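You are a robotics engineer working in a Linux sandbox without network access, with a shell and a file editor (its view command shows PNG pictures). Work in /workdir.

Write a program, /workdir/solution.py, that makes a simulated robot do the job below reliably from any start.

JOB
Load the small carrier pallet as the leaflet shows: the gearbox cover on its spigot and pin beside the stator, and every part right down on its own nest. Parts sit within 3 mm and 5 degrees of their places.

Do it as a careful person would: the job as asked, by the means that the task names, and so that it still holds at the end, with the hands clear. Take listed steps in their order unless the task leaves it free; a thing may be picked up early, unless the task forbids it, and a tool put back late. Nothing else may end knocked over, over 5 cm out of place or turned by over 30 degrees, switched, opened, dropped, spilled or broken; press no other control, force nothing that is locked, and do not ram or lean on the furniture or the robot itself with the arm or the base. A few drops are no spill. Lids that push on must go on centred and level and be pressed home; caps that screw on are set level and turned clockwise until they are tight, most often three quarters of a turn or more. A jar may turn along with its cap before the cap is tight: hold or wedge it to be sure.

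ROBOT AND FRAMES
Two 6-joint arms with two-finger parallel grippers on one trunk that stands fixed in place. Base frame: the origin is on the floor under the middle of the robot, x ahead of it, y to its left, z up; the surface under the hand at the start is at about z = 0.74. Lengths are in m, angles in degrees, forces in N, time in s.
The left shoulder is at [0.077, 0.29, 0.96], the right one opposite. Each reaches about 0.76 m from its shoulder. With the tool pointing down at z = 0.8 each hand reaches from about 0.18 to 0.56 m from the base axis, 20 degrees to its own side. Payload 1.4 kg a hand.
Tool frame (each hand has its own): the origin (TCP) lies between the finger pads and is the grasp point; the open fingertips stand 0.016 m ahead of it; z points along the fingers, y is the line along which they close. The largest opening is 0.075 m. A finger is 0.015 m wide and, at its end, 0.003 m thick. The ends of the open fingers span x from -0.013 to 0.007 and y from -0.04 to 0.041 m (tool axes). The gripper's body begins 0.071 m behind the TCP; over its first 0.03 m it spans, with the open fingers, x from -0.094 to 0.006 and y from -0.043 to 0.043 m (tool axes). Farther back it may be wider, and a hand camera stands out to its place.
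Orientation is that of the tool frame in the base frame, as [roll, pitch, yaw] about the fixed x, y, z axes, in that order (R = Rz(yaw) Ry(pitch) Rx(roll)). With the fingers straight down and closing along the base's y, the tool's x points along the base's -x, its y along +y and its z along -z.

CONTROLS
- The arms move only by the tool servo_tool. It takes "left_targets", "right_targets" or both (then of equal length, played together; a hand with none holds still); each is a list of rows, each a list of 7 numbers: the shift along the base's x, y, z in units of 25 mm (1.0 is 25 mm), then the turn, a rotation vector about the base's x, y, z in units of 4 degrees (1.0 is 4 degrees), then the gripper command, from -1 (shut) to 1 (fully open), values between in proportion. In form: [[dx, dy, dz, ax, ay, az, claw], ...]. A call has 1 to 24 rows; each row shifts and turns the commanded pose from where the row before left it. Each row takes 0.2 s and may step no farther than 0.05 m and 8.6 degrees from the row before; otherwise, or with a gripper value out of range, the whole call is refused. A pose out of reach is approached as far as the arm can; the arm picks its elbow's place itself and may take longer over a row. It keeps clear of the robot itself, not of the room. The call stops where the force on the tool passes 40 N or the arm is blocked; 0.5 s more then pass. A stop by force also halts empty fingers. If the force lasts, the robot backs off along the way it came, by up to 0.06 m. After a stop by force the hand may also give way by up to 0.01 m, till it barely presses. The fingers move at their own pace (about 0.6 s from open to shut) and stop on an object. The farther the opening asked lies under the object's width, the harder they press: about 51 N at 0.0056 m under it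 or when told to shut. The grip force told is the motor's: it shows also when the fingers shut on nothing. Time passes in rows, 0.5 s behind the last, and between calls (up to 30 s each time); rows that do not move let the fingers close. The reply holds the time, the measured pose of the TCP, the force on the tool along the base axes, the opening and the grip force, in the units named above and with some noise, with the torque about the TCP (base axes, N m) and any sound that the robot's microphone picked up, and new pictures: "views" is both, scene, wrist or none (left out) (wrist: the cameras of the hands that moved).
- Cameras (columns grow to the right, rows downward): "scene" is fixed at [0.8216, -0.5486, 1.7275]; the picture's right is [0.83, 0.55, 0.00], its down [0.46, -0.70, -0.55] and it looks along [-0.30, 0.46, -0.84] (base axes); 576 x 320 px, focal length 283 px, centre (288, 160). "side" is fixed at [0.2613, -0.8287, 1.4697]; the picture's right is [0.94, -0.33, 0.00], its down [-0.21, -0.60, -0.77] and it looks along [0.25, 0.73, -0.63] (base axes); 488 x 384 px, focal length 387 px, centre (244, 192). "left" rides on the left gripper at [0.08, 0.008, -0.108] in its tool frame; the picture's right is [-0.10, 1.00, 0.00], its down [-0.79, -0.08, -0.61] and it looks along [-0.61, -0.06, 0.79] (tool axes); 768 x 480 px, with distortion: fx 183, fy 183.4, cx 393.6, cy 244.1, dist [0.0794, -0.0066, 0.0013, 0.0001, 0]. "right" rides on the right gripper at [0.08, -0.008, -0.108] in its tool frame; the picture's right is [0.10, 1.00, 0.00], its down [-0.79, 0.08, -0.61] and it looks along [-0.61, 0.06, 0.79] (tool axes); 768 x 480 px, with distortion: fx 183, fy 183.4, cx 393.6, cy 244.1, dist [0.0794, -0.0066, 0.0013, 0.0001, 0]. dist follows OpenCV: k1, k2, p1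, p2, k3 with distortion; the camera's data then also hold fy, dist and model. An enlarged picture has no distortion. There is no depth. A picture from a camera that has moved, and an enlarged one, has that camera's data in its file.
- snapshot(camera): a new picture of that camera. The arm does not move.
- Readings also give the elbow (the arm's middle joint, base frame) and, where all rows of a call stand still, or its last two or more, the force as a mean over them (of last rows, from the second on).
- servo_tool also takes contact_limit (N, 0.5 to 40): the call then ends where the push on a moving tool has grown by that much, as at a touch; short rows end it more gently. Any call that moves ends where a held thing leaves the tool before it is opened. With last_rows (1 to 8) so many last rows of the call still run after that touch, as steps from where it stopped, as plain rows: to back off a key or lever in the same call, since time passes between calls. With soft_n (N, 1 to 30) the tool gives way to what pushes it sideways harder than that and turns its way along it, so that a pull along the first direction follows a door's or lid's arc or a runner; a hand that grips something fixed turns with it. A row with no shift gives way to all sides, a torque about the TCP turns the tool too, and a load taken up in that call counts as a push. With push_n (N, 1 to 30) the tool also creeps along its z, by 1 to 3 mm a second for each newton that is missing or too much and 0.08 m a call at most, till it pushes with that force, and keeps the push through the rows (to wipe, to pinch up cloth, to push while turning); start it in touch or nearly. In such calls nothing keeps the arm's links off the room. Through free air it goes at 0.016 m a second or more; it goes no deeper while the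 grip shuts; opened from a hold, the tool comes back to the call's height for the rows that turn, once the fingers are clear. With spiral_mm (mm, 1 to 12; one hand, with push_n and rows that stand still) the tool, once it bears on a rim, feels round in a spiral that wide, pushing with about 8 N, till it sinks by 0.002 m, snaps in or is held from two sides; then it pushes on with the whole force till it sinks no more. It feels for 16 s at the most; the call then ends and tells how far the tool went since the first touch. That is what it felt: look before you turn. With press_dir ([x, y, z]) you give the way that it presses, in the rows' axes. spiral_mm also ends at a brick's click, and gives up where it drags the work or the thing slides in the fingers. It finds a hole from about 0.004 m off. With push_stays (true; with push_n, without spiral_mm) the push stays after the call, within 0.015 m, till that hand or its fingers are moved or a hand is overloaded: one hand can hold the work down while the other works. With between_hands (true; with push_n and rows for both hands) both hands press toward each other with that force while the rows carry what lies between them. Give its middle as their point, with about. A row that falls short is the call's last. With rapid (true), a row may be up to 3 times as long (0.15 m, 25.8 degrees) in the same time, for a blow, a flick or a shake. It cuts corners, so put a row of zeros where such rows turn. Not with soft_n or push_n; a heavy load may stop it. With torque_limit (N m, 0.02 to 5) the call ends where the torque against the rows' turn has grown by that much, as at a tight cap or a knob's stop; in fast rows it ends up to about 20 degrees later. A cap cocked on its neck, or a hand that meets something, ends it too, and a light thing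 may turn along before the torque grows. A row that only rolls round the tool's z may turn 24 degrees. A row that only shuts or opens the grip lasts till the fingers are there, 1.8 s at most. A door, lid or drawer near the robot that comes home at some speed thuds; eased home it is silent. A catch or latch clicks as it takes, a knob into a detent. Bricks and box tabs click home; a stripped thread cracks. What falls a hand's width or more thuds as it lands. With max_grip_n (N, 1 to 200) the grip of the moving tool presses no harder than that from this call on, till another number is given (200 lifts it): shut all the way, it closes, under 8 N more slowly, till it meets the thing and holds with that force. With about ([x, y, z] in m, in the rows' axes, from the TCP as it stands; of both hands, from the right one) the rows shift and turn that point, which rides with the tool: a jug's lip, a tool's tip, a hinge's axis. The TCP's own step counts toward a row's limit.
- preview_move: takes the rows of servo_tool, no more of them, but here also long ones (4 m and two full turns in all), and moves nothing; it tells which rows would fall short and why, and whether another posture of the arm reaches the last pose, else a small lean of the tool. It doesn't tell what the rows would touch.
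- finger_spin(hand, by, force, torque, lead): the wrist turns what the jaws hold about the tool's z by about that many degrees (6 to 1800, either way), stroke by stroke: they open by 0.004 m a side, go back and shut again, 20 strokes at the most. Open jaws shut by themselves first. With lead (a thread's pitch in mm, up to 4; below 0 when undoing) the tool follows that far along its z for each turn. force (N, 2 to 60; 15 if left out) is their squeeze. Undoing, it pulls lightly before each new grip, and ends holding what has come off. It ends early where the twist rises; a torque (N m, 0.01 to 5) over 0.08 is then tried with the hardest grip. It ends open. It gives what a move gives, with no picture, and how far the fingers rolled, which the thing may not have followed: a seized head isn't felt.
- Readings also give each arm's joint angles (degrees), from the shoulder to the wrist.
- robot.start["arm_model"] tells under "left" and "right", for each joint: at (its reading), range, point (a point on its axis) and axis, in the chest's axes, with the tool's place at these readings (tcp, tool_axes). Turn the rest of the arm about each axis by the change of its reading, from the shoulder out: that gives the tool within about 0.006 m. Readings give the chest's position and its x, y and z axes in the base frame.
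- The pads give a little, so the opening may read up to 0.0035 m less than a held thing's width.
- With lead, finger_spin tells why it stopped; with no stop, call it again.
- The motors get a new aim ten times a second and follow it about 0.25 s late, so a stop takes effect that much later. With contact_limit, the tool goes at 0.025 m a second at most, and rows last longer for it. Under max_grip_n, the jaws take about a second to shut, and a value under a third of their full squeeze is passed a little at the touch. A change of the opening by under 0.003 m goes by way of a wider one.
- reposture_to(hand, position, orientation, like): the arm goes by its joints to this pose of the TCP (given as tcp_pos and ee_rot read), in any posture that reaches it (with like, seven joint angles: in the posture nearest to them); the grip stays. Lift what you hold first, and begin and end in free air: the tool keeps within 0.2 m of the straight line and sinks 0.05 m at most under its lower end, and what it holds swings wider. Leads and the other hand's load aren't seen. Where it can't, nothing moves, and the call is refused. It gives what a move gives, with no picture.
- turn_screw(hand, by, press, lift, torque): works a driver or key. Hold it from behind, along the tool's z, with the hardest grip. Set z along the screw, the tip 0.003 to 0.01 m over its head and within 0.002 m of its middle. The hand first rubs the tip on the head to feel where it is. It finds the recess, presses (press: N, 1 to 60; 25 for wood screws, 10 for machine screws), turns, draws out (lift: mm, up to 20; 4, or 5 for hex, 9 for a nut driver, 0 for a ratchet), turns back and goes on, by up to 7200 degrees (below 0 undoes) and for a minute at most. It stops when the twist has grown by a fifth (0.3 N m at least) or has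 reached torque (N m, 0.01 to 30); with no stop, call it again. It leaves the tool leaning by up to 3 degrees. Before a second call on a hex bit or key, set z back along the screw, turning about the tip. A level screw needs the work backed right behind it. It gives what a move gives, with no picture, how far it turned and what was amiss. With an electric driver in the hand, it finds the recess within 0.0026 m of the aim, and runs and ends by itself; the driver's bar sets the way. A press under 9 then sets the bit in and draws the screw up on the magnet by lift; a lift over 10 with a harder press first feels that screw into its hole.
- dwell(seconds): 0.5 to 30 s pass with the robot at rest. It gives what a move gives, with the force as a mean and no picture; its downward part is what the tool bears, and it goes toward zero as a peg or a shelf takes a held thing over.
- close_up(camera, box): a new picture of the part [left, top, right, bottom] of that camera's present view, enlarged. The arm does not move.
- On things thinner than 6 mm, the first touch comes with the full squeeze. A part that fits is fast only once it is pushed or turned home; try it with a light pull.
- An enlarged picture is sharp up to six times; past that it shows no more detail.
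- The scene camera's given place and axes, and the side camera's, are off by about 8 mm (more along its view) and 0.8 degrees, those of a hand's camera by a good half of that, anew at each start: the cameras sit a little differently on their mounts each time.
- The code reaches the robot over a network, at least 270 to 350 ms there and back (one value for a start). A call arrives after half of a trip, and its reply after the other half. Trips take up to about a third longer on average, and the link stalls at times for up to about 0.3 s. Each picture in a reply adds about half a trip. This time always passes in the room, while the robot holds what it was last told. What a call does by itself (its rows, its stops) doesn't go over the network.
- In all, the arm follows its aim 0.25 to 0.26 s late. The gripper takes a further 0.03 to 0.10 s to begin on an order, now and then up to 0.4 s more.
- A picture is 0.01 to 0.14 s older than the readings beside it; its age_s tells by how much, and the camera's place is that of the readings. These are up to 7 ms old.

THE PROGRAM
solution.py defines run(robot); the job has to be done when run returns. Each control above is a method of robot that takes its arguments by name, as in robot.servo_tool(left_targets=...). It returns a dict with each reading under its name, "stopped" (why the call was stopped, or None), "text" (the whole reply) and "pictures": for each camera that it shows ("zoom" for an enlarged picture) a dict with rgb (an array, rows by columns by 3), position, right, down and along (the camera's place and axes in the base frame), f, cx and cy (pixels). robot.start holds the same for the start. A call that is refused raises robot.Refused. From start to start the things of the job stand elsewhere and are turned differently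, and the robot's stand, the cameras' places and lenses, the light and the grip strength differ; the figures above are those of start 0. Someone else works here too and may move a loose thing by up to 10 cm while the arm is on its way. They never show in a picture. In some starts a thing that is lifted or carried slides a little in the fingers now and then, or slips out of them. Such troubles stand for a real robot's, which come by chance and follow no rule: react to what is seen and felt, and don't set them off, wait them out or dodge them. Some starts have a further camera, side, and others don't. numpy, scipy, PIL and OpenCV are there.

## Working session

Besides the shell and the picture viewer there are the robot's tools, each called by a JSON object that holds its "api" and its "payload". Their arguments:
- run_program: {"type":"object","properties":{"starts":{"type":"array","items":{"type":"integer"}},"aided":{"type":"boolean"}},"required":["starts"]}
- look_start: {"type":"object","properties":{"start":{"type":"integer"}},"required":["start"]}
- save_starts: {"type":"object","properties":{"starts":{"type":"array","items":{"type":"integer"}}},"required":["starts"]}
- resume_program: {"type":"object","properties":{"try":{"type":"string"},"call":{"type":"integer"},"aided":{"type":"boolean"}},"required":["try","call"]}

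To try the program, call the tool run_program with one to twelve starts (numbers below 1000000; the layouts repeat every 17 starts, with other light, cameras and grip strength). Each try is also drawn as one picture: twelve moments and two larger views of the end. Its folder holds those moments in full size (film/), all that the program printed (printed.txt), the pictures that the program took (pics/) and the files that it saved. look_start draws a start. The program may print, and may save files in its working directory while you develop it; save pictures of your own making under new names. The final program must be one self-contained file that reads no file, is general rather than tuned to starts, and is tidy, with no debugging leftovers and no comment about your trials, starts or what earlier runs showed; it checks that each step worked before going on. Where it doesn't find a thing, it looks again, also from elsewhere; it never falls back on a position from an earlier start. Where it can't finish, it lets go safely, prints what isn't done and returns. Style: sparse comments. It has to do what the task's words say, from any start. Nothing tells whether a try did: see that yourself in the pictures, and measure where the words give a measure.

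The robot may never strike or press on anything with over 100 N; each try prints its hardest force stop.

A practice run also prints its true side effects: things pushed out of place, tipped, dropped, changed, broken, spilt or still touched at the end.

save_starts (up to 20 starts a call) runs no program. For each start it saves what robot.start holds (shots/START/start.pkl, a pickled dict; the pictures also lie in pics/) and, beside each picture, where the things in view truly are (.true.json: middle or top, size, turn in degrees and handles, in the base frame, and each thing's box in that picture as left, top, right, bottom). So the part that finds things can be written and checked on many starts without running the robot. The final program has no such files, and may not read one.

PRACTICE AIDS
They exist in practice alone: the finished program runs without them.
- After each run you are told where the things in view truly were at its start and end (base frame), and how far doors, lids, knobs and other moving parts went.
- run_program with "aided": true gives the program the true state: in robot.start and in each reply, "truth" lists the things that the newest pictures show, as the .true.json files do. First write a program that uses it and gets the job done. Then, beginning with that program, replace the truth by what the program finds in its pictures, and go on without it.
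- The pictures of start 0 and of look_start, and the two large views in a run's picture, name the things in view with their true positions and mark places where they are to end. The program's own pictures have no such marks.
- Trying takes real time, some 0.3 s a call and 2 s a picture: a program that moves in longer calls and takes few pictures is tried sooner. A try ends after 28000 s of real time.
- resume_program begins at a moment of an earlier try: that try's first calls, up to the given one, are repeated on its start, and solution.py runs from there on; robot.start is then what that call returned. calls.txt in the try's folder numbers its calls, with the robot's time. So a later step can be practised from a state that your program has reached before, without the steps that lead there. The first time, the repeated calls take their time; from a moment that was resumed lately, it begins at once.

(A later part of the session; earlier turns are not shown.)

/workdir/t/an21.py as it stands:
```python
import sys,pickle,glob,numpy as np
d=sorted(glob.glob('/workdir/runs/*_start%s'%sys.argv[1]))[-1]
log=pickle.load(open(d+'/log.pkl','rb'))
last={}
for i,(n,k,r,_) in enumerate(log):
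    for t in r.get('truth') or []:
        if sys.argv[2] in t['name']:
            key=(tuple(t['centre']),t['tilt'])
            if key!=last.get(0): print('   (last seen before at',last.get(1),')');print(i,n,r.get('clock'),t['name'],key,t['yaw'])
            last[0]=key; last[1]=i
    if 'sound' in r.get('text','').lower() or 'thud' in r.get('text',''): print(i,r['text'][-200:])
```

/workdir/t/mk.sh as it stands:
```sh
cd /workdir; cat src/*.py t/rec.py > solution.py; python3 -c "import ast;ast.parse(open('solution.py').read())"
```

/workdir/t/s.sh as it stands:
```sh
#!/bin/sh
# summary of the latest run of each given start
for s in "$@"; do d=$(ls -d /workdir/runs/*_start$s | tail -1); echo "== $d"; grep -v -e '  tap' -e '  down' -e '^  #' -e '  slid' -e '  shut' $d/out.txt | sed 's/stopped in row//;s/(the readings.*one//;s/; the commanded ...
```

{"api": "run_program", "payload": {"starts": [100,101,102,103,104,105,106,107,108,109,110,111]}}

```text
start 100: the program ran to its end; ended at 1035 s after 516 calls; force stops 1, the hardest at 40 N; side effects: none; picture: runs/029_start100/film.png
truly, at the start (base frame, m): small gearbox cover middle [0.792, 0.352, 0.763], turned -7.0 degrees; small wound stator middle [0.75, -0.362, 0.762], turned -133.0 degrees; small end shield middle [0.383, 0.281, 0.756], turned -30.0 degrees; small drive gear middle [0.406, -0.188, 0.753], turned -176.0 degrees; pinion shaft middle [0.375, -0.372, 0.77], turned 9.0 degrees; finished rotor middle [0.539, -0.287, 0.782], turned -154.0 degrees; wide sealed bearing middle [0.521, -0.409, 0.747], turned -67.0 degrees; narrow sealed bearing middle [0.563, -0.521, 0.745], turned -39.0 degrees; small carrier pallet middle [0.62, 0.0, 0.766], turned -90.0 degrees
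truly, at the end (base frame, m): small gearbox cover middle [0.69, 0.083, 0.801], turned -90.0 degrees; small wound stator middle [0.69, -0.104, 0.789], turned -89.0 degrees; small end shield middle [0.546, 0.118, 0.79], turned -90.0 degrees; small drive gear middle [0.568, 0.008, 0.783], turned -143.0 degrees; pinion shaft middle [0.504, 0.008, 0.794], turned 57.0 degrees; finished rotor middle [0.536, -0.07, 0.806], turned -106.0 degrees; wide sealed bearing middle [0.57, -0.148, 0.777], turned -39.0 degrees; narrow sealed bearing middle [0.506, -0.148, 0.775], turned 9.0 degrees
stator: it has turned too far in the fingers
stator: it has turned too far in the fingers
stator: it slipped out of the fingers
gear: it is not where it was
The pallet is loaded.

start 101: the program ran to its end; ended at 922 s after 469 calls; force stops 0; side effects: none; picture: runs/029_start101/film.png
truly, at the start (base frame, m): small gearbox cover middle [0.735, 0.467, 0.763], turned 128.0 degrees; small wound stator middle [0.71, -0.239, 0.762], turned -32.0 degrees; small end shield middle [0.384, 0.41, 0.756], turned -32.0 degrees; small drive gear middle [0.354, -0.118, 0.753], turned 84.0 degrees; pinion shaft middle [0.447, -0.345, 0.77], turned -66.0 degrees; finished rotor middle [0.374, -0.422, 0.782], turned 140.0 degrees; wide sealed bearing middle [0.319, 0.022, 0.747], turned 84.0 degrees; narrow sealed bearing middle [0.46, -0.428, 0.745], turned -78.0 degrees; small carrier pallet middle [0.57, 0.1, 0.766], turned -90.0 degrees
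truly, at the end (base frame, m): small gearbox cover middle [0.64, 0.184, 0.801], turned -90.0 degrees; small wound stator middle [0.64, -0.004, 0.789], turned -90.0 degrees; small end shield middle [0.496, 0.218, 0.79], turned -90.0 degrees; small drive gear middle [0.518, 0.108, 0.783], turned 117.0 degrees; pinion shaft middle [0.454, 0.108, 0.794], turned -14.0 degrees; finished rotor middle [0.486, 0.03, 0.806], turned -161.0 degrees; wide sealed bearing middle [0.52, -0.048, 0.777], turned 62.0 degrees; narrow sealed bearing middle [0.456, -0.048, 0.775], turned -41.0 degrees
narrow bearing: it is not where it was
The pallet is loaded.

start 102: the program ran to its end; ended at 984 s after 517 calls; force stops 1, the hardest at 40 N; side effects: none; picture: runs/029_start102/film.png
truly, at the start (base frame, m): small gearbox cover middle [0.706, 0.401, 0.763], turned -121.0 degrees; small wound stator middle [0.763, -0.279, 0.762], turned -50.0 degrees; small end shield middle [0.516, 0.432, 0.756], turned 89.0 degrees; small drive gear middle [0.354, -0.143, 0.753], turned 139.0 degrees; pinion shaft middle [0.469, -0.273, 0.77], turned -132.0 degrees; finished rotor middle [0.376, -0.295, 0.782], turned 0.0 degrees; wide sealed bearing middle [0.392, -0.439, 0.747], turned -6.0 degrees; narrow sealed bearing middle [0.467, -0.396, 0.745], turned -79.0 degrees; small carrier pallet middle [0.57, 0.05, 0.766], turned -90.0 degrees
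truly, at the end (base frame, m): small gearbox cover middle [0.64, 0.133, 0.801], turned -90.0 degrees; small wound stator middle [0.64, -0.055, 0.789], turned -89.0 degrees; small end shield middle [0.496, 0.168, 0.79], turned -90.0 degrees; small drive gear middle [0.518, 0.058, 0.783], turned 168.0 degrees; pinion shaft middle [0.454, 0.058, 0.794], turned -91.0 degrees; finished rotor middle [0.486, -0.02, 0.806], turned 30.0 degrees; wide sealed bearing middle [0.52, -0.098, 0.777], turned 39.0 degrees; narrow sealed bearing middle [0.456, -0.098, 0.775], turned -38.0 degrees
The pallet is loaded.

start 103: the program ran to its end; ended at 856 s after 445 calls; force stops 0; side effects: none; picture: runs/029_start103/film.png
truly, at the start (base frame, m): small gearbox cover middle [0.618, 0.379, 0.763], turned 104.0 degrees; small wound stator middle [0.743, -0.457, 0.762], turned -121.0 degrees; small end shield middle [0.322, 0.156, 0.756], turned 155.0 degrees; small drive gear middle [0.302, -0.239, 0.753], turned -60.0 degrees; pinion shaft middle [0.451, -0.306, 0.77], turned -169.0 degrees; finished rotor middle [0.299, -0.386, 0.782], turned 121.0 degrees; wide sealed bearing middle [0.384, -0.419, 0.747], turned 50.0 degrees; narrow sealed bearing middle [0.458, -0.424, 0.745], turned -124.0 degrees; small carrier pallet middle [0.57, -0.05, 0.766], turned -90.0 degrees
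truly, at the end (base frame, m): small gearbox cover middle [0.64, 0.033, 0.801], turned -90.0 degrees; small wound stator middle [0.639, -0.155, 0.789], turned -89.0 degrees; small end shield middle [0.496, 0.068, 0.79], turned -90.0 degrees; small drive gear middle [0.518, -0.042, 0.783], turned -63.0 degrees; pinion shaft middle [0.454, -0.042, 0.794], turned -139.0 degrees; finished rotor middle [0.486, -0.12, 0.806], turned 178.0 degrees; wide sealed bearing middle [0.52, -0.198, 0.777], turned 86.0 degrees; narrow sealed bearing middle [0.456, -0.198, 0.775], turned -92.0 degrees
The pallet is loaded.

start 104: the program ran to its end; ended at 1031 s after 492 calls; force stops 0; side effects: none; picture: runs/029_start104/film.png
truly, at the start (base frame, m): small gearbox cover middle [0.752, 0.369, 0.763], turned 27.0 degrees; small wound stator middle [0.794, -0.38, 0.762], turned -121.0 degrees; small end shield middle [0.468, 0.305, 0.756], turned 155.0 degrees; small drive gear middle [0.349, -0.206, 0.753], turned 139.0 degrees; pinion shaft middle [0.454, -0.443, 0.77], turned -102.0 degrees; finished rotor middle [0.408, -0.055, 0.782], turned 164.0 degrees; wide sealed bearing middle [0.496, -0.266, 0.747], turned -143.0 degrees; narrow sealed bearing middle [0.516, -0.376, 0.745], turned 120.0 degrees; small carrier pallet middle [0.62, 0.0, 0.766], turned -90.0 degrees
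truly, at the end (base frame, m): small gearbox cover middle [0.69, 0.084, 0.801], turned -90.0 degrees; small wound stator middle [0.689, -0.104, 0.789], turned -89.0 degrees; small end shield middle [0.546, 0.118, 0.79], turned -90.0 degrees; small drive gear middle [0.568, 0.008, 0.783], turned 164.0 degrees; pinion shaft middle [0.504, 0.008, 0.794], turned -46.0 degrees; finished rotor middle [0.536, -0.07, 0.806], turned 164.0 degrees; wide sealed bearing middle [0.57, -0.148, 0.777], turned -137.0 degrees; narrow sealed bearing middle [0.506, -0.148, 0.775], turned 150.0 degrees
wide bearing: it is not where it was
The pallet is loaded.

start 105: the program ran to its end; ended at 1020 s after 506 calls; force stops 1, the hardest at 40 N; side effects: none; picture: runs/029_start105/film.png
truly, at the start (base frame, m): small gearbox cover middle [0.691, 0.373, 0.763], turned -20.0 degrees; small wound stator middle [0.746, -0.343, 0.762], turned -17.0 degrees; small end shield middle [0.484, 0.45, 0.756], turned 78.0 degrees; small drive gear middle [0.451, -0.288, 0.753], turned -41.0 degrees; pinion shaft middle [0.34, -0.387, 0.781], turned 93.0 degrees; finished rotor middle [0.562, -0.176, 0.768], turned -4.0 degrees; wide sealed bearing middle [0.332, -0.175, 0.747], turned 102.0 degrees; narrow sealed bearing middle [0.33, -0.398, 0.745], turned 51.0 degrees; small carrier pallet middle [0.57, 0.05, 0.766], turned -90.0 degrees
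truly, at the end (base frame, m): small gearbox cover middle [0.64, 0.133, 0.801], turned -90.0 degrees; small wound stator middle [0.639, -0.055, 0.789], turned -90.0 degrees; small end shield middle [0.496, 0.168, 0.79], turned -90.0 degrees; small drive gear middle [0.518, 0.058, 0.783], turned -2.0 degrees; pinion shaft middle [0.454, 0.058, 0.794], turned 165.0 degrees; finished rotor middle [0.486, -0.02, 0.806], turned -89.0 degrees; wide sealed bearing middle [0.52, -0.098, 0.777], turned 102.0 degrees; narrow sealed bearing middle [0.456, -0.098, 0.775], turned 86.0 degrees
The pallet is loaded.

start 106: the program ran to its end; ended at 664 s after 355 calls; force stops 0; side effects: none; picture: runs/029_start106/film.png
truly, at the start (base frame, m): small gearbox cover middle [0.258, 0.832, 0.763], turned -178.0 degrees; small wound stator middle [0.643, 0.279, 0.762], turned -50.0 degrees; small end shield middle [0.079, 0.647, 0.756], turned -131.0 degrees; small drive gear middle [0.296, 0.135, 0.753], turned 68.0 degrees; pinion shaft middle [0.709, 0.138, 0.77], turned 57.0 degrees; finished rotor middle [0.521, 0.244, 0.782], turned 130.0 degrees; wide sealed bearing middle [0.45, -0.009, 0.747], turned -37.0 degrees; narrow sealed bearing middle [0.409, 0.087, 0.745], turned 115.0 degrees; small carrier pallet middle [0.368, 0.438, 0.766], turned -45.0 degrees; pallet leaflet middle [0.565, 0.631, 0.873], turned -42.0 degrees
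truly, at the end (base frame, m): small gearbox cover middle [0.359, 0.547, 0.801], turned -45.0 degrees; small wound stator middle [0.49, 0.413, 0.789], turned -44.0 degrees; small end shield middle [0.231, 0.469, 0.79], turned -45.0 degrees; small drive gear middle [0.326, 0.407, 0.783], turned 127.0 degrees; pinion shaft middle [0.28, 0.362, 0.794], turned 122.0 degrees; finished rotor middle [0.358, 0.33, 0.806], turned -180.0 degrees; wide sealed bearing middle [0.437, 0.298, 0.777], turned 3.0 degrees; narrow sealed bearing middle [0.392, 0.253, 0.775], turned 115.0 degrees; small carrier pallet middle [0.368, 0.438, 0.766], turned -45.0 degrees; pallet leaflet middle [0.565, 0.631, 0.873], turned -42.0 degrees
The pallet is loaded.

start 107: the program ran to its end; ended at 1062 s after 526 calls; force stops 0; side effects: none; picture: runs/029_start107/film.png
truly, at the start (base frame, m): small gearbox cover middle [0.771, 0.369, 0.763], turned 20.0 degrees; small wound stator middle [0.708, -0.357, 0.762], turned 38.0 degrees; small end shield middle [0.494, 0.352, 0.756], turned 36.0 degrees; small drive gear middle [0.3, -0.2, 0.753], turned 152.0 degrees; pinion shaft middle [0.296, -0.368, 0.77], turned -163.0 degrees; finished rotor middle [0.334, -0.064, 0.782], turned -144.0 degrees; wide sealed bearing middle [0.403, -0.518, 0.747], turned -77.0 degrees; narrow sealed bearing middle [0.438, -0.246, 0.745], turned 101.0 degrees; small carrier pallet middle [0.57, 0.0, 0.766], turned -90.0 degrees
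truly, at the end (base frame, m): small gearbox cover middle [0.64, 0.083, 0.801], turned -90.0 degrees; small wound stator middle [0.639, -0.104, 0.789], turned -89.0 degrees; small end shield middle [0.496, 0.118, 0.79], turned -90.0 degrees; small drive gear middle [0.518, 0.008, 0.783], turned 139.0 degrees; pinion shaft middle [0.454, 0.008, 0.794], turned -82.0 degrees; finished rotor middle [0.486, -0.07, 0.806], turned -158.0 degrees; wide sealed bearing middle [0.52, -0.148, 0.777], turned -25.0 degrees; narrow sealed bearing middle [0.456, -0.148, 0.775], turned 98.0 degrees
Not on its nest: cover

start 108: the program ran to its end; ended at 942 s after 484 calls; force stops 0; side effects: none; picture: runs/029_start108/film.png
truly, at the start (base frame, m): small gearbox cover middle [0.68, 0.312, 0.763], turned 9.0 degrees; small wound stator middle [0.723, -0.399, 0.762], turned -82.0 degrees; small end shield middle [0.426, 0.239, 0.756], turned 62.0 degrees; small drive gear middle [0.313, -0.269, 0.753], turned 67.0 degrees; pinion shaft middle [0.281, -0.371, 0.77], turned -24.0 degrees; finished rotor middle [0.453, -0.366, 0.766], turned 91.0 degrees; wide sealed bearing middle [0.521, -0.532, 0.747], turned -68.0 degrees; narrow sealed bearing middle [0.413, -0.285, 0.745], turned -148.0 degrees; small carrier pallet middle [0.57, -0.05, 0.766], turned -90.0 degrees
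truly, at the end (base frame, m): small gearbox cover middle [0.64, 0.033, 0.801], turned -90.0 degrees; small wound stator middle [0.64, -0.155, 0.789], turned -89.0 degrees; small end shield middle [0.496, 0.068, 0.79], turned -90.0 degrees; small drive gear middle [0.518, -0.042, 0.783], turned 74.0 degrees; pinion shaft middle [0.454, -0.042, 0.794], turned 62.0 degrees; finished rotor middle [0.486, -0.12, 0.806], turned -99.0 degrees; wide sealed bearing middle [0.52, -0.198, 0.777], turned 2.0 degrees; narrow sealed bearing middle [0.456, -0.198, 0.775], turned -137.0 degrees
shield: it is not where it was
wide bearing: it slipped out of the fingers
The pallet is loaded.

start 109: the program ran to its end; ended at 799 s after 414 calls; force stops 0; side effects: none; picture: runs/029_start109/film.png
truly, at the start (base frame, m): small gearbox cover middle [0.617, 0.323, 0.763], turned -84.0 degrees; small wound stator middle [0.634, -0.513, 0.762], turned 13.0 degrees; small end shield middle [0.398, 0.247, 0.756], turned 145.0 degrees; small drive gear middle [0.458, -0.358, 0.753], turned 77.0 degrees; pinion shaft middle [0.426, -0.273, 0.77], turned -85.0 degrees; finished rotor middle [0.411, -0.515, 0.782], turned 125.0 degrees; wide sealed bearing middle [0.373, -0.186, 0.747], turned -178.0 degrees; narrow sealed bearing middle [0.377, -0.36, 0.745], turned -45.0 degrees; small carrier pallet middle [0.57, -0.05, 0.766], turned -90.0 degrees
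truly, at the end (base frame, m): small gearbox cover middle [0.64, 0.033, 0.801], turned -90.0 degrees; small wound stator middle [0.639, -0.155, 0.789], turned -89.0 degrees; small end shield middle [0.495, 0.068, 0.79], turned -90.0 degrees; small drive gear middle [0.518, -0.042, 0.783], turned 115.0 degrees; pinion shaft middle [0.454, -0.042, 0.794], turned -55.0 degrees; finished rotor middle [0.486, -0.12, 0.806], turned 179.0 degrees; wide sealed bearing middle [0.52, -0.198, 0.777], turned -180.0 degrees; narrow sealed bearing middle [0.456, -0.198, 0.775], turned -17.0 degrees
The pallet is loaded.

start 110: the program ran to its end; ended at 1324 s after 622 calls; force stops 0; side effects: none; picture: runs/029_start110/film.png
truly, at the start (base frame, m): small gearbox cover middle [0.727, 0.443, 0.763], turned -72.0 degrees; small wound stator middle [0.712, -0.332, 0.762], turned -63.0 degrees; small end shield middle [0.288, 0.389, 0.756], turned 84.0 degrees; small drive gear middle [0.407, -0.23, 0.753], turned -6.0 degrees; pinion shaft middle [0.366, -0.398, 0.77], turned -121.0 degrees; finished rotor middle [0.526, -0.212, 0.782], turned 3.0 degrees; wide sealed bearing middle [0.455, -0.494, 0.747], turned 2.0 degrees; narrow sealed bearing middle [0.387, -0.326, 0.745], turned 29.0 degrees; small carrier pallet middle [0.57, 0.05, 0.766], turned -90.0 degrees
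truly, at the end (base frame, m): small gearbox cover middle [0.64, 0.133, 0.801], turned -90.0 degrees; small wound stator middle [0.639, -0.055, 0.789], turned -89.0 degrees; small end shield middle [0.496, 0.168, 0.79], turned -90.0 degrees; small drive gear middle [0.518, 0.058, 0.783], turned 24.0 degrees; pinion shaft middle [0.454, 0.058, 0.794], turned -61.0 degrees; finished rotor middle [0.486, -0.02, 0.806], turned 88.0 degrees; wide sealed bearing middle [0.52, -0.098, 0.777], turned 43.0 degrees; narrow sealed bearing middle [0.456, -0.098, 0.775], turned 5.0 degrees
stator: it is not where it was
pinion: no grasp reaches it
The pallet is loaded.

start 111: the program ran to its end; ended at 967 s after 494 calls; force stops 1, the hardest at 40 N; side effects: none; picture: runs/029_start111/film.png
truly, at the start (base frame, m): small gearbox cover middle [0.625, 0.557, 0.763], turned 81.0 degrees; small wound stator middle [0.776, -0.168, 0.762], turned -171.0 degrees; small end shield middle [0.38, 0.478, 0.756], turned -170.0 degrees; small drive gear middle [0.333, 0.002, 0.753], turned -44.0 degrees; pinion shaft middle [0.501, -0.325, 0.77], turned 54.0 degrees; finished rotor middle [0.574, -0.37, 0.782], turned -95.0 degrees; wide sealed bearing middle [0.31, -0.305, 0.747], turned 119.0 degrees; narrow sealed bearing middle [0.444, -0.272, 0.745], turned -89.0 degrees; small carrier pallet middle [0.57, 0.15, 0.766], turned -90.0 degrees
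truly, at the end (base frame, m): small gearbox cover middle [0.64, 0.233, 0.801], turned -90.0 degrees; small wound stator middle [0.639, 0.045, 0.789], turned -89.0 degrees; small end shield middle [0.496, 0.268, 0.79], turned -90.0 degrees; small drive gear middle [0.518, 0.158, 0.783], turned -14.0 degrees; pinion shaft middle [0.454, 0.158, 0.794], turned 108.0 degrees; finished rotor middle [0.486, 0.08, 0.806], turned -46.0 degrees; wide sealed bearing middle [0.52, 0.002, 0.777], turned -166.0 degrees; narrow sealed bearing middle [0.456, 0.002, 0.775], turned -56.0 degrees
The pallet is loaded.
```

```bash
cd /workdir; cp solution.py t/final_v1.py; ls runs/029_start107; sh t/mk.sh
```

```text
calls.txt
film
film.png
pics
printed.txt
solution.py
```

{"api": "run_program", "payload": {"starts": [100,102,105,107,110,111], "aided": true}}

```text
start 100: the program ran to its end; ended at 873 s after 422 calls; force stops 0; side effects: none; picture: runs/030_start100/film.png
truly, at the start (base frame, m): small gearbox cover middle [0.792, 0.352, 0.763], turned -7.0 degrees; small wound stator middle [0.75, -0.362, 0.762], turned -133.0 degrees; small end shield middle [0.383, 0.281, 0.756], turned -30.0 degrees; small drive gear middle [0.406, -0.188, 0.753], turned -176.0 degrees; pinion shaft middle [0.375, -0.372, 0.77], turned 9.0 degrees; finished rotor middle [0.539, -0.287, 0.782], turned -154.0 degrees; wide sealed bearing middle [0.521, -0.409, 0.747], turned -67.0 degrees; narrow sealed bearing middle [0.563, -0.521, 0.745], turned -39.0 degrees; small carrier pallet middle [0.62, 0.0, 0.766], turned -90.0 degrees
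truly, at the end (base frame, m): small gearbox cover middle [0.69, 0.083, 0.801], turned -90.0 degrees; small wound stator middle [0.688, -0.105, 0.789], turned -90.0 degrees; small end shield middle [0.546, 0.118, 0.79], turned -90.0 degrees; small drive gear middle [0.568, 0.008, 0.783], turned -153.0 degrees; pinion shaft middle [0.504, 0.008, 0.794], turned 57.0 degrees; finished rotor middle [0.536, -0.07, 0.806], turned -106.0 degrees; wide sealed bearing middle [0.57, -0.148, 0.777], turned -39.0 degrees; narrow sealed bearing middle [0.506, -0.148, 0.775], turned 8.0 degrees
.1 -0.2 -0.2 -0.2  0.4  0. ] truth [ 506. -148.] 30 8.0 0
The pallet is loaded.

start 102: the program ran to its end; ended at 839 s after 421 calls; force stops 0; side effects: none; picture: runs/030_start102/film.png
truly, at the start (base frame, m): small gearbox cover middle [0.706, 0.401, 0.763], turned -121.0 degrees; small wound stator middle [0.763, -0.279, 0.762], turned -50.0 degrees; small end shield middle [0.516, 0.432, 0.756], turned 89.0 degrees; small drive gear middle [0.354, -0.143, 0.753], turned 139.0 degrees; pinion shaft middle [0.469, -0.273, 0.77], turned -132.0 degrees; finished rotor middle [0.376, -0.295, 0.782], turned 0.0 degrees; wide sealed bearing middle [0.392, -0.439, 0.747], turned -6.0 degrees; narrow sealed bearing middle [0.467, -0.396, 0.745], turned -79.0 degrees; small carrier pallet middle [0.57, 0.05, 0.766], turned -90.0 degrees
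truly, at the end (base frame, m): small gearbox cover middle [0.64, 0.133, 0.801], turned -90.0 degrees; small wound stator middle [0.64, -0.055, 0.789], turned -89.0 degrees; small end shield middle [0.496, 0.168, 0.79], turned -91.0 degrees; small drive gear middle [0.518, 0.058, 0.783], turned 167.0 degrees; pinion shaft middle [0.454, 0.058, 0.794], turned -92.0 degrees; finished rotor middle [0.486, -0.02, 0.806], turned 30.0 degrees; wide sealed bearing middle [0.52, -0.098, 0.777], turned 39.0 degrees; narrow sealed bearing middle [0.456, -0.098, 0.775], turned -39.0 degrees
.9  1.2 -0.1 -0.5  0.1  0.2] truth [454.  58.] 24 -92.0 0
The pallet is loaded.

start 105: the program ran to its end; ended at 2749 s after 1583 calls; force stops 0; side effects: none; picture: runs/030_start105/film.png
truly, at the start (base frame, m): small gearbox cover middle [0.691, 0.373, 0.763], turned -20.0 degrees; small wound stator middle [0.746, -0.343, 0.762], turned -17.0 degrees; small end shield middle [0.484, 0.45, 0.756], turned 78.0 degrees; small drive gear middle [0.451, -0.288, 0.753], turned -41.0 degrees; pinion shaft middle [0.34, -0.387, 0.781], turned 93.0 degrees; finished rotor middle [0.562, -0.176, 0.768], turned -4.0 degrees; wide sealed bearing middle [0.332, -0.175, 0.747], turned 102.0 degrees; narrow sealed bearing middle [0.33, -0.398, 0.745], turned 51.0 degrees; small carrier pallet middle [0.57, 0.05, 0.766], turned -90.0 degrees
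truly, at the end (base frame, m): small gearbox cover middle [0.64, 0.133, 0.801], turned -90.0 degrees; small wound stator middle [0.64, -0.054, 0.789], turned -89.0 degrees; small end shield middle [0.496, 0.168, 0.79], turned -90.0 degrees; small drive gear middle [0.487, 0.037, 0.776], turned -106.0 degrees; pinion shaft middle [0.453, 0.059, 0.797], turned 151.0 degrees; finished rotor middle [0.486, -0.02, 0.806], turned -90.0 degrees; wide sealed bearing middle [0.52, -0.098, 0.777], turned 102.0 degrees; narrow sealed bearing middle [0.456, -0.098, 0.775], turned 86.0 degrees
.6 -0.7  2.7 -0.1 -0.1  0.7] truth [640. -54.] 27 -89.0 0
Not on its nest: gear

start 107: the program ran to its end; ended at 1047 s after 540 calls; force stops 0; side effects: none; picture: runs/030_start107/film.png
truly, at the start (base frame, m): small gearbox cover middle [0.771, 0.369, 0.763], turned 20.0 degrees; small wound stator middle [0.708, -0.357, 0.762], turned 38.0 degrees; small end shield middle [0.494, 0.352, 0.756], turned 36.0 degrees; small drive gear middle [0.3, -0.2, 0.753], turned 152.0 degrees; pinion shaft middle [0.296, -0.368, 0.77], turned -163.0 degrees; finished rotor middle [0.334, -0.064, 0.782], turned -144.0 degrees; wide sealed bearing middle [0.403, -0.518, 0.747], turned -77.0 degrees; narrow sealed bearing middle [0.438, -0.246, 0.745], turned 101.0 degrees; small carrier pallet middle [0.57, 0.0, 0.766], turned -90.0 degrees
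truly, at the end (base frame, m): small gearbox cover middle [0.64, 0.083, 0.801], turned -90.0 degrees; small wound stator middle [0.64, -0.105, 0.789], turned -89.0 degrees; small end shield middle [0.496, 0.118, 0.79], turned -90.0 degrees; small drive gear middle [0.518, 0.008, 0.783], turned 139.0 degrees; pinion shaft middle [0.454, 0.008, 0.794], turned -82.0 degrees; finished rotor middle [0.486, -0.07, 0.806], turned -158.0 degrees; wide sealed bearing middle [0.52, -0.148, 0.777], turned -25.0 degrees; narrow sealed bearing middle [0.456, -0.148, 0.775], turned 98.0 degrees
  1.1  1.7 -0.4 -0.5  0.7] truth [ 640. -105.] 27 -89.0 0
The pallet is loaded.

start 110: the program ran to its end; ended at 1149 s after 573 calls; force stops 0; side effects: none; picture: runs/030_start110/film.png
truly, at the start (base frame, m): small gearbox cover middle [0.727, 0.443, 0.763], turned -72.0 degrees; small wound stator middle [0.712, -0.332, 0.762], turned -63.0 degrees; small end shield middle [0.288, 0.389, 0.756], turned 84.0 degrees; small drive gear middle [0.407, -0.23, 0.753], turned -6.0 degrees; pinion shaft middle [0.366, -0.398, 0.77], turned -121.0 degrees; finished rotor middle [0.526, -0.212, 0.782], turned 3.0 degrees; wide sealed bearing middle [0.455, -0.494, 0.747], turned 2.0 degrees; narrow sealed bearing middle [0.387, -0.326, 0.745], turned 29.0 degrees; small carrier pallet middle [0.57, 0.05, 0.766], turned -90.0 degrees
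truly, at the end (base frame, m): small gearbox cover middle [0.64, 0.133, 0.801], turned -90.0 degrees; small wound stator middle [0.638, -0.055, 0.789], turned -89.0 degrees; small end shield middle [0.496, 0.168, 0.79], turned -90.0 degrees; small drive gear middle [0.518, 0.058, 0.783], turned 24.0 degrees; pinion shaft middle [0.454, 0.058, 0.794], turned -61.0 degrees; finished rotor middle [0.486, -0.02, 0.806], turned -49.0 degrees; wide sealed bearing middle [0.52, -0.098, 0.777], turned 48.0 degrees; narrow sealed bearing middle [0.456, -0.098, 0.775], turned 5.0 degrees
.   1.5 -0.2 -0.2 -0.2 -0.4] truth [454.  58.] 24 -61.0 0
The pallet is loaded.

start 111: the program ran to its end; ended at 990 s after 503 calls; force stops 0; side effects: none; picture: runs/030_start111/film.png
truly, at the start (base frame, m): small gearbox cover middle [0.625, 0.557, 0.763], turned 81.0 degrees; small wound stator middle [0.776, -0.168, 0.762], turned -171.0 degrees; small end shield middle [0.38, 0.478, 0.756], turned -170.0 degrees; small drive gear middle [0.333, 0.002, 0.753], turned -44.0 degrees; pinion shaft middle [0.501, -0.325, 0.77], turned 54.0 degrees; finished rotor middle [0.574, -0.37, 0.782], turned -95.0 degrees; wide sealed bearing middle [0.31, -0.305, 0.747], turned 119.0 degrees; narrow sealed bearing middle [0.444, -0.272, 0.745], turned -89.0 degrees; small carrier pallet middle [0.57, 0.15, 0.766], turned -90.0 degrees
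truly, at the end (base frame, m): small gearbox cover middle [0.64, 0.234, 0.801], turned -90.0 degrees; small wound stator middle [0.638, 0.046, 0.789], turned -89.0 degrees; small end shield middle [0.496, 0.268, 0.79], turned -90.0 degrees; small drive gear middle [0.518, 0.158, 0.783], turned -14.0 degrees; pinion shaft middle [0.454, 0.158, 0.794], turned 108.0 degrees; finished rotor middle [0.486, 0.08, 0.806], turned -46.0 degrees; wide sealed bearing middle [0.52, 0.002, 0.777], turned -167.0 degrees; narrow sealed bearing middle [0.456, 0.002, 0.775], turned -55.0 degrees
.   0.8  0.1 -0.4 -0.   0.2] truth [454. 158.] 24 108.0 0
The pallet is loaded.
```

```bash
cd /workdir; N=60 t/s.sh 105; python3 t/an21.py 105 gear | grep -v last | head -30; grep -v -e '  tap' runs/030_start105/out.txt | awk '/plan gear/{f=1} f' | cut -c1-150 | head -60
```

```text
== /workdir/runs/030_start105
plan cover 2.4/2.1 here 1.1 left tilt 35 [0 40.] [69 105 38 0.]
plan stator 15.8/4.7 here 2.6 right tilt 50 [-42.5 26 ] [-40 -540 0 5.]
  settle 8 [0.3 0.8 0.4 0.2 0.1 0.1]
plan stator 3.6/2.6 here 0.5 right tilt 40 [-42.5 26 ] [69 -105 27 0.]
plan rotor 13.1/2.9 here 1.3 right tilt 90 [0 54.] [-221 -162 27 9.]
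plan rotor 4.8/1.9 here 0.3 right tilt 65 [0 54.] [-83 -70 24 -45.]
  settle 8 [0.7 0.1 0.3 0.1 -0.2 0 ]
plan gear 2.1/1.1 here 0.3 right tilt 30 [0 30.] [-51 8 30 40.]
STOP  12 (right hand): the held thing left the tool [38 54.6 55 36.3 -1.8 2.3]
gear: it slipped out of the fingers
gear: it was not found
plan shield 1.1/0.8 here 0.3 left tilt 0 [0 30.] [-75 118 34 0.]
plan wide bearing 2.6/2.5 here 0.9 right tilt 15 [0 47.] [-49 -148 30 0.]
plan pinion 1.2/0.6 here 0.2 right tilt 20 [0 14.] [-115 8 24 65.]
  settle 9 [0.8 -0.7 1 -0 -0.3 -0 ]
plan narrow bearing 2.5/2.4 here 0.9 right tilt 5 [0 35.] [-113 -148 30 35.]
plan pinion 0.8/0.8 here 0.4 left tilt 5 [0 14.] [-115 8 24 60.]
plan pinion 0.8/0.8 here 0.3 left tilt 5 [0 14.] [-115 8 24 60.]
plan pinion 0.8/0.8 here 0.3 left tilt 5 [0 14.] [-115 8 24 55.]
plan pinion 0.8/0.8 here 0.3 left tilt 5 [0 14.] [-115 8 24 55.]
plan pinion 0.8/0.8 here 0.3 left tilt 5 [0 14.] [-115 8 24 55.]
plan pinion 0.8/0.8 here 0.3 left tilt 5 [0 14.] [-115 8 24 55.]
plan pinion 0.8/0.8 here 0.4 left tilt 5 [0 14.] [-115 8 24 55.]
plan pinion 0.8/0.8 here 0.4 left tilt 5 [0 14.] [-115 8 24 55.]
plan pinion 0.8/0.8 here 0.4 left tilt 5 [0 14.] [-115 8 24 50.]
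plan pinion 0.8/0.8 here 0.4 left tilt 5 [0 14.] [-115 8 24 50.]
gear: it was not found
plan pinion 0.8/0.8 here 0.4 left tilt 5 [0 14.] [-115 8 24 -5.]
plan pinion 0.8/0.8 here 0.4 left tilt 5 [0 14.] [-115 8 24 -10.]
plan pinion 0.8/0.8 here 0.4 left tilt 5 [0 14.] [-115 8 24 -10.]
plan pinion 0.8/0.8 here 0.4 left tilt 5 [0 14.] [-115 8 24 -10.]
plan pinion 0.8/0.8 here 0.4 left tilt 5 [0 14.] [-115 8 24 -10.]
plan pinion 0.8/0.8 here 0.4 left tilt 5 [0 14.] [-115 8 24 -10.]
plan pinion 0.8/0.8 here 0.4 left tilt 5 [0 14.] [-115 8 24 -10.]
plan pinion 0.8/0.8 here 0.4 left tilt 5 [0 14.] [-115 8 24 -10.]
plan pinion 0.8/0.8 here 0.4 left tilt 5 [0 14.] [-115 8 24 -10.]
plan pinion 0.8/0.8 here 0.4 left tilt 5 [0 14.] [-115 8 24 -10.]
gear: it was not found
Not on its nest: gear
cpu 308
0 start 0.0 small gearbox cover ((0.691, 0.373, 0.763), 0) -20.0
0 start 0.0 small drive gear ((0.451, -0.288, 0.753), 0) -41.0
1 servo_tool 4.5 small gearbox cover ((0.691, 0.373, 0.763), 0) -20.0
1 servo_tool 4.5 small drive gear ((0.451, -0.288, 0.753), 0) -41.0
2 close_up None small gearbox cover ((0.691, 0.373, 0.763), 0) -20.0
2 close_up None small drive gear ((0.451, -0.288, 0.753), 0) -41.0
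3 servo_tool 8.9 small gearbox cover ((0.691, 0.373, 0.763), 0) -20.0
3 servo_tool 8.9 small drive gear ((0.451, -0.288, 0.753), 0) -41.0
4 close_up None small gearbox cover ((0.691, 0.373, 0.763), 0) -20.0
4 close_up None small drive gear ((0.451, -0.288, 0.753), 0) -41.0
5 servo_tool 12.1 small gearbox cover ((0.691, 0.373, 0.763), 0) -20.0
5 servo_tool 12.1 small drive gear ((0.451, -0.288, 0.753), 0) -41.0
6 reposture_to 13.5 small gearbox cover ((0.691, 0.373, 0.763), 0) -20.0
6 reposture_to 13.5 small drive gear ((0.451, -0.288, 0.753), 0) -41.0
7 servo_tool 19.0 small gearbox cover ((0.691, 0.373, 0.763), 0) -20.0
7 servo_tool 19.0 small drive gear ((0.451, -0.288, 0.753), 0) -41.0
8 close_up None small gearbox cover ((0.691, 0.373, 0.763), 0) -20.0
8 close_up None small drive gear ((0.451, -0.288, 0.753), 0) -41.0
9 servo_tool 24.2 small gearbox cover ((0.691, 0.373, 0.763), 0) -20.0
9 servo_tool 24.2 small drive gear ((0.451, -0.288, 0.753), 0) -41.0
10 close_up None small gearbox cover ((0.691, 0.373, 0.763), 0) -20.0
10 close_up None small drive gear ((0.451, -0.288, 0.753), 0) -41.0
11 servo_tool 28.9 small gearbox cover ((0.691, 0.373, 0.763), 0) -20.0
11 servo_tool 28.9 small drive gear ((0.451, -0.288, 0.753), 0) -41.0
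12 close_up None small gearbox cover ((0.691, 0.373, 0.763), 0) -20.0
12 close_up None small drive gear ((0.451, -0.288, 0.753), 0) -41.0
13 servo_tool 33.6 small gearbox cover ((0.691, 0.373, 0.763), 0) -20.0
13 servo_tool 33.6 small drive gear ((0.451, -0.288, 0.753), 0) -41.0
14 close_up None small gearbox cover ((0.691, 0.373, 0.763), 0) -20.0
14 close_up None small drive gear ((0.451, -0.288, 0.753), 0) -41.0
plan gear 2.1/1.1 here 0.3 right tilt 30 [0. 30.] [-51. 8. 30. 40.] [1. 25. 128. -7. -1. 4.] [37. 57. 61. 28. -3. 1.]
  #268 sight gear m0.73 n190 [-0.4 -0.7 -0.4 0.1 0. 0. ] truth [451. -288.] 0 -41.0 0
  #271 sight gear m0.76 n188 [0.5 -0.1 0.5 0.1 -0.2 0. ] truth [451. -288.] 0 -41.0 0
  slid [-3.2 -0.1 -5.6 0.1 0.9 -0.1]
  shut [-0.2 -0.1 -1. 0.1 0.1 -0.1] 29.1
  #279 held w29.1 gear m0.72 n144 [0.7 0.4 -0.3 0.1 -0.3 -0. ] truth [448. -288.] 23 -41.0 1
STOP stopped in row 12 (right hand): the held thing left the tool; the commanded pose is now the measured one [38. 54.6 55. 36.3 -1.8 2.3]
gear: it slipped out of the fingers
  #286 pallet m0.66 n730 [0.1 -0. 0.1 0.1 -0.1 -0. ]
  #289 pallet m0.62 n511 [-0.1 0.8 -0.4 0.1 -0.2 -0. ]
  #291 seek 0.24 gear m0.24 n213 [-1.6 -16.4 11.2 4.9 13.7 0.9] truth [478. 37.] 20 -103.0 176
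  #293 pallet m0.69 n854 [0.1 -0.2 -0.2 0. 0.1 -0.1]
  #295 seek 0.27 gear m0.27 n212 [-7.5 -6.2 9.1 1.7 3.7 -0.2] truth [478. 37.] 20 -103.0 176
  #297 pallet m0.66 n748 [-0.2 0.2 0.3 0. -0.1 0.1]
  #300 pallet m0.65 n247 [-1.5 -0.8 0.9 -0.1 0.3 0.1]
  #302 seek 0.24 gear m0.24 n196 [5.9 -2.1 -5.2 -0.3 1.6 -0.1] truth [478. 37.] 20 -103.0 176
  #304 pallet m0.64 n510 [-0.2 -0.1 0.3 0.1 0.1 0. ]
  #307 pallet m0.68 n730 [-0.5 -0.1 0.3 -0. 0.1 0. ]
  #309 seek 0.34 gear m0.34 n164 [-3.2 2.9 6.3 0.1 0. -0. ] truth [478. 37.] 20 -103.0 176
  #311 pallet m0.65 n627 [0.8 -0.3 -0.2 0. -0.1 -0.1]
  #313 seek 0.28 gear m0.28 n170 [0.3 -5.6 -5.9 0. -0.7 0. ] truth [478. 37.] 20 -103.0 176
  #317 pallet m0.71 n807 [-0.7 0.9 -0.3 0.1 -0. 0.1]
  #320 pallet m0.61 n162 [-1.8 1.7 2.2 0.1 0.4 -0. ]
  #323 pallet m0.70 n367 [-0.9 -0.1 0.6 0.1 0.2 -0.2]
  #326 pallet m0.72 n474 [0.3 0.2 -0.2 -0. -0.2 0.1]
  #328 seek 0.32 gear m0.32 n169 [2.4 -2.2 -4.1 0.9 -0.2 0. ] truth [478. 37.] 20 -103.0 176
  #332 pallet m0.64 n717 [-0.1 -0.6 0.2 -0. 0.1 0. ]
  #334 seek 0.21 gear m0.21 n196 [-8.4 1.2 4.4 -0.7 0.8 -0. ] truth [478. 37.] 20 -103.0 176
  #336 pallet m0.67 n760 [-0.5 0.8 -0.1 -0. 0.1 0.1]
  #338 seek 0.25 gear m0.25 n222 [-1.2 -1.2 0.9 -0.1 -0.2 0. ] truth [478. 37.] 20 -103.0 176
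  #340 pallet m0.69 n846 [-0.2 -0.9 0.1 -0.1 0. -0.1]
  #342 seek 0.28 gear m0.28 n218 [-1.5 -1.4 1.8 -1.6 1. 0. ] truth [478. 37.] 20 -103.0 176
  #344 pallet m0.66 n869 [0.4 0.2 0. 0.1 -0.2 -0. ]
  #349 pallet m0.72 n592 [-0.1 0.2 -0. 0. 0. 0. ]
  #352 pallet m0.00 n51 [0. 0. 0. 0. 0. 0.]
  #355 pallet m0.72 n134 [-5. 3.1 2.4 1. 1.3 -0.7]
  #358 pallet m0.73 n713 [0.1 0. -0.1 0. -0.1 0.1]
  #360 seek 0.28 gear m0.28 n207 [-0.8 -1.4 -2.1 1.2 0.9 0.1] truth [478. 37.] 20 -103.0 176
  #364 pallet m0.00 n68 [0. 0. 0. 0. 0. 0.]
  #367 pallet m0.66 n189 [-2.5 -1.1 0.9 -0.4 0.5 0.3]
  #370 pallet m0.69 n420 [-0.7 -0.3 0.2 -0. 0.1 0.1]
  #372 seek 0.19 gear m0.82 n33 [0.9 5.2 1. -0.1 -1.5 0.1] truth [478. 37.] 20 -103.0 176
  #374 pallet m0.74 n694 [0.6 0. 0.1 0.1 -0.2 -0.1]
  #376 seek 0.26 gear m0.26 n157 [0. -4. -7.5 2.1 0.6 0.1] truth [478. 37.] 20 -103.0 176
  #380 pallet m0.72 n748 [-0.4 -0.1 0.5 -0.1 -0.1 0. ]
  #383 pallet m0.66 n553 [0. 0.2 1.2 -0.1 0.3 -0.1]
  #386 pallet m0.65 n656 [-0.1 -0. -0.3 0. 0.1 -0.1]
  #389 pallet m0.68 n645 [0.5 0.2 0.2 -0. -0.2 0.1]
gear: it was not found
plan shield 1.1/0.8 here 0.3 left tilt 0 [0. 30.] [-75. 118. 34. 0.] [25. 48. 81. 43. -2. -58.] [-24. 46. 77. 49. -1. 62.]
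  #394 sight shield m0.68 n339 [2.2 -3. -0.2 0.5 0.2 -0.3] truth [484. 450.] 0 78.0 0
  #397 sight shield m0.68 n300 [-0.1 0.7 0.2 0.4 0.1 0.1] truth [484. 450.] 0 78.0 0
  slid [-3.1 -1.3 -6.7 -0.5 0.6 0.1]
  shut [0.7 -1.1 -0. -0. -0.4 0. ] 29.0
  #402 held w29.0 shield m0.67 n259 [-0.2 1. -0.1 0.1 0.3 -0. ] truth [486. 451.] 28 78.0 0
  #406 held w28.9 shield m0.61 n263 [0.2 0.2 -2. -0.8 -0.3 -2.2] truth [501. 170.] 79 -92.0 2
  #407 pallet m0.62 n372 [0. -0.2 0. -0.1 -0. -0. ]
  #412 held w28.9 shield m0.64 n264 [-0. -0. -0.1 -0.1 0. -0. ] truth [496. 169.] 53 -90.0 0
  #413 pallet m0.60 n389 [0.2 -0.2 0.2 -0. -0. 0. ]
   down 0 [0.2 -0.3 15.5 -0. 0.3 0.1]Traceback (most recent call last):
  File "/workdir/t/an21.py", line 9, in <module>
    if key!=last.get(0): print('   (last seen before at',last.get(1),')');print(i,n,r.get('clock'),t['name'],key,t['yaw'])
                                                                          ~~~~~^^^^^^^^^^^^^^^^^^^^^^^^^^^^^^^^^^^^^^^^^^^
BrokenPipeError: [Errno 32] Broken pipe
```

```bash
cd /workdir; for s in 100 102 105 111; do echo $s; grep -e reposture -e stop runs/029_start$s/calls.txt | tr '\n' ';'; echo; done; ls runs/029_start102/pics | head -8; ls runs/029_start102/pics | wc -l; ls runs/029_start107/pics | tail -30 | tr '\n' ' '; df -h /workdir | tail -1; du -sh runs
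```

```text
100
6 13.9 s reposture_to;16 41.3 s reposture_to;49 139.1 s reposture_to;117 294.2 s reposture_to;209 477.9 s reposture_to;350 745.2 s reposture_to;392 818.1 s reposture_to;503 1003.1 s reposture_to;
102
6 13.9 s reposture_to;16 41.7 s reposture_to;48 144.6 s reposture_to;159 312.1 s reposture_to;182 383.1 s reposture_to;285 546.2 s reposture_to;370 698.7 s reposture_to;508 929.0 s reposture_to;
105
6 13.4 s reposture_to;16 41.4 s reposture_to;46 144.0 s reposture_to;62 183.4 s reposture_to;68 206.7 s reposture_to;107 280.7 s reposture_to;118 301.4 s reposture_to;336 660.6 s reposture_to;377 734.5 s reposture_to;493 948.2 s reposture_to;
111
6 13.5 s reposture_to;16 40.4 s reposture_to;50 133.6 s reposture_to;116 268.7 s reposture_to;180 412.9 s reposture_to;243 519.0 s reposture_to;288 604.0 s reposture_to;376 752.0 s reposture_to;443 862.3 s reposture_to;491 952.1 s reposture_to;
000_left.json
000_left.png
000_right.json
000_right.png
000_scene.json
000_scene.png
000_side.json
000_side.png
258
545_zoom.json 545_zoom.png 547_zoom.json 547_zoom.png 549_zoom.json 549_zoom.png 555_zoom.json 555_zoom.png 556_zoom.json 556_zoom.png 557_zoom.json 557_zoom.png 559_zoom.json 559_zoom.png 561_zoom.json 561_zoom.png 564_zoom.json 564_zoom.png 568_zoom.json 568_zoom.png 569_zoom.json 569_zoom.png 570_zoom.json 570_zoom.png 572_zoom.json 572_zoom.png 575_zoom.json 575_zoom.png 577_zoom.json 577_zoom.png /dev/vda        252G  7.7G   74G  10% /
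6.2G	runs
```

```bash
cd /workdir; cat > t/seq.py <<'E'
import sys
L=[l.split() for l in open('/workdir/runs/%s/calls.txt'%sys.argv[1]) if l[0].isdigit()]
out='';t0=0
for l in L:
    t=float(l[1]);d=t-t0;t0=t
    out+= '(%s)R'%l[0] if l[3]=='reposture_to' else 'o' if l[3]=='close_up' else '.' if d<1.9 else '-' if d<4 else '='
print(out)
E
for s in 100 102 105 111 110 107; do echo $s; python3 t/seq.py 029_start$s; done
```

```text
100
=o=o-(6)R=o=o=o=o=(16)R=o=o=o=oo=oooo=ooooooo-oooo=ooo=(49)R-oo=ooo=o=.....==.==ooo=o-.o-........-.o=-oo-......oo.........-oo=-(117)R=.o-...o-........-...o=oo=........=.....-ooo=o-.o-..-...o=oo=.........=.-ooo=o-...o-...-.o=(209)R.--ooo=o-.o=..........-.....o=oo-..oo.............-oo=o-.o=......-.o=oo-..oo.............=oo=o==ooo=o-..o-....-o=-oo-.oo...............-oo=-(350)R=o-.o-.........-o=-oo-..oo...........-oo=(392)R=o-.o-..-o=-oo-..oo...............-oo=o-..o-..-o==oo-.oo.............-oo=o-.o-..-o==oo-.oo....................(503)R..-oo-o=o=o=.
102
=o=o-(6)R=o=o=o=o=(16)R=o=o=o=oo=oooo=oooooooo-ooo=oo=(48)R-ooo=ooo=o-o-...-o=.oo-...oo...........-..oo...............................-.oo.........-.oo.............-oo=.(159)R=-o=......==-==ooo=o-.(182)R....o-......-.....o=oo-.oo...................--oo=o-.o=...............--o=oo-..oo................=oo=.(285)R=-o-o..o-...-o=-oo-.oo................-oo=o-..o-..-o===oo-.oo..................-oo=.(370)R=o-...o-........-o=-oo-.....oo............-oo=o-.o-......-o=-oo-..oo............-oo=o-.o-...-o=-oo-..oo.......................-oo-o=o=o=.(508)R=ooo=o=o=
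105
=o=o-(6)R=o=o=o=o=(16)R=o=o=o=oo=oooo=oooo=ooooo=oo=(46)R-ooo=ooo=oo=oo=(62)R=ooo=(68)R=o-.o-...-o=-oo-...oo............-oo=.(107)R=.o-...o-.(118)R..-.....o=oo-....oo.........-o=o-..o-......-.o=-oo-.....oo...........-oo=-o-...o=...--.o=oo-oo.......=o=o-.o=..........-.o==.oo-.......oo.....................=oo=o-...o-.....-o=-oo-......oo.......................-oo=-(336)R=o-.o-..-o==oo-.oo.................-oo=.(377)R=o-.o-..-o=-oo-..oo.................-oo=o-o=..-o==oo-oo..................-oo=-o-.o-...-o=oo-.oo.........-oo=o=o=o=.(493)R=ooo=ooo=o=o=
111
=o=o-(6)R=o=o=o=o=(16)R=.o=o=o=oo=ooooo=oooooo-oooo=oo=.(50)R-oooo=o-.o-...-o=oo-..oo-..--o=-o-.o-...-o=-oo-.oo...........-oo=(116)R=-o=......=====ooo=o-.......o-.....-.....o=-oo-....oo......-=o=(180)R=-o-.o.o-..-.o=-oo=.....oo..............................--oo=.(243)R=o-.o=......-.o=-oo-...oo...........-=..oo=-(288)R=o-....o.o-..-o=-oo-.......oo.............-oo=o-.o-..-o==oo-.oo....................-oo=(376)R=o-.o-.....-o=-oo-.oo..........--oo=o-..o-....-o=oo-..oo..........(443)R..-oo=o-.o-.....-o==-oo-..oo..............-oo=-(491)R=o=
110
=o=o-(6)R=o=o=o=o=(16)R=o=o=o=oo=ooooo=ooooooo-oo=oo=(47)R-ooo=ooo=oo=oo=(63)R=ooooo-ooooo=ooooo=oooo=(88)R-ooooo=ooooo-ooooo=ooooo=(114)R=ooooo-ooooo-ooooo=ooooo=(140)R-ooooo=ooo=o-.o-...-o=-oo-....oo..................................-oo=.(212)R=o-o.o-...-.o=oo-...........oo..................................-oo--ooo=oo=ooo=o-.o=.....-.o-oo-....oo...............-oo=o-o=....-.o=-oo-..oo...........=oo=o-..o-......-o==oo-.oo...................-oo=-(416)R-o-.o-........-o==oo-.oo..............-oo=-(460)R=o-.o-...-o=-oo-..oo.....................-oo=o-.o-....-o=oo-..oo...........-oo-=(541)R=o=o=ooooo=oo=ooooo=ooooo=(568)R=oo=ooo=o-o-.....-o==oo-...oo..............-oo=-(617)R=o=o=
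107
=o=o-(6)R=o=o=o=o=(16)R=o=o=o=oo=ooo=oooooo-oooo=ooo=(47)R-ooo=ooo=o-o-..........-o=oo-...oo.....-o=-o-.....o-.......-o=-oo-......oo...........................-oo=.(154)R=o-...oo-....-.o==oo-......oo............-o=.o-.o-...-o=-oo-........oo...................-oo=o-.o=.....--o=oo-.oo.............=oo=o-...o-....-o==oo-..oo................-oo=-(328)R=o-.o-....-o==.oo=...oo................--oo=(373)R=o-.o-........-o=-oo-.....oo................-oo=o-.o-......-o=oo-...oo.............-oo=o-o-....-o==oo-..oo...........=oo-o=o=o=.(502)R=ooo=o=o=o=(514)R=ooo=o=o=o=.
```

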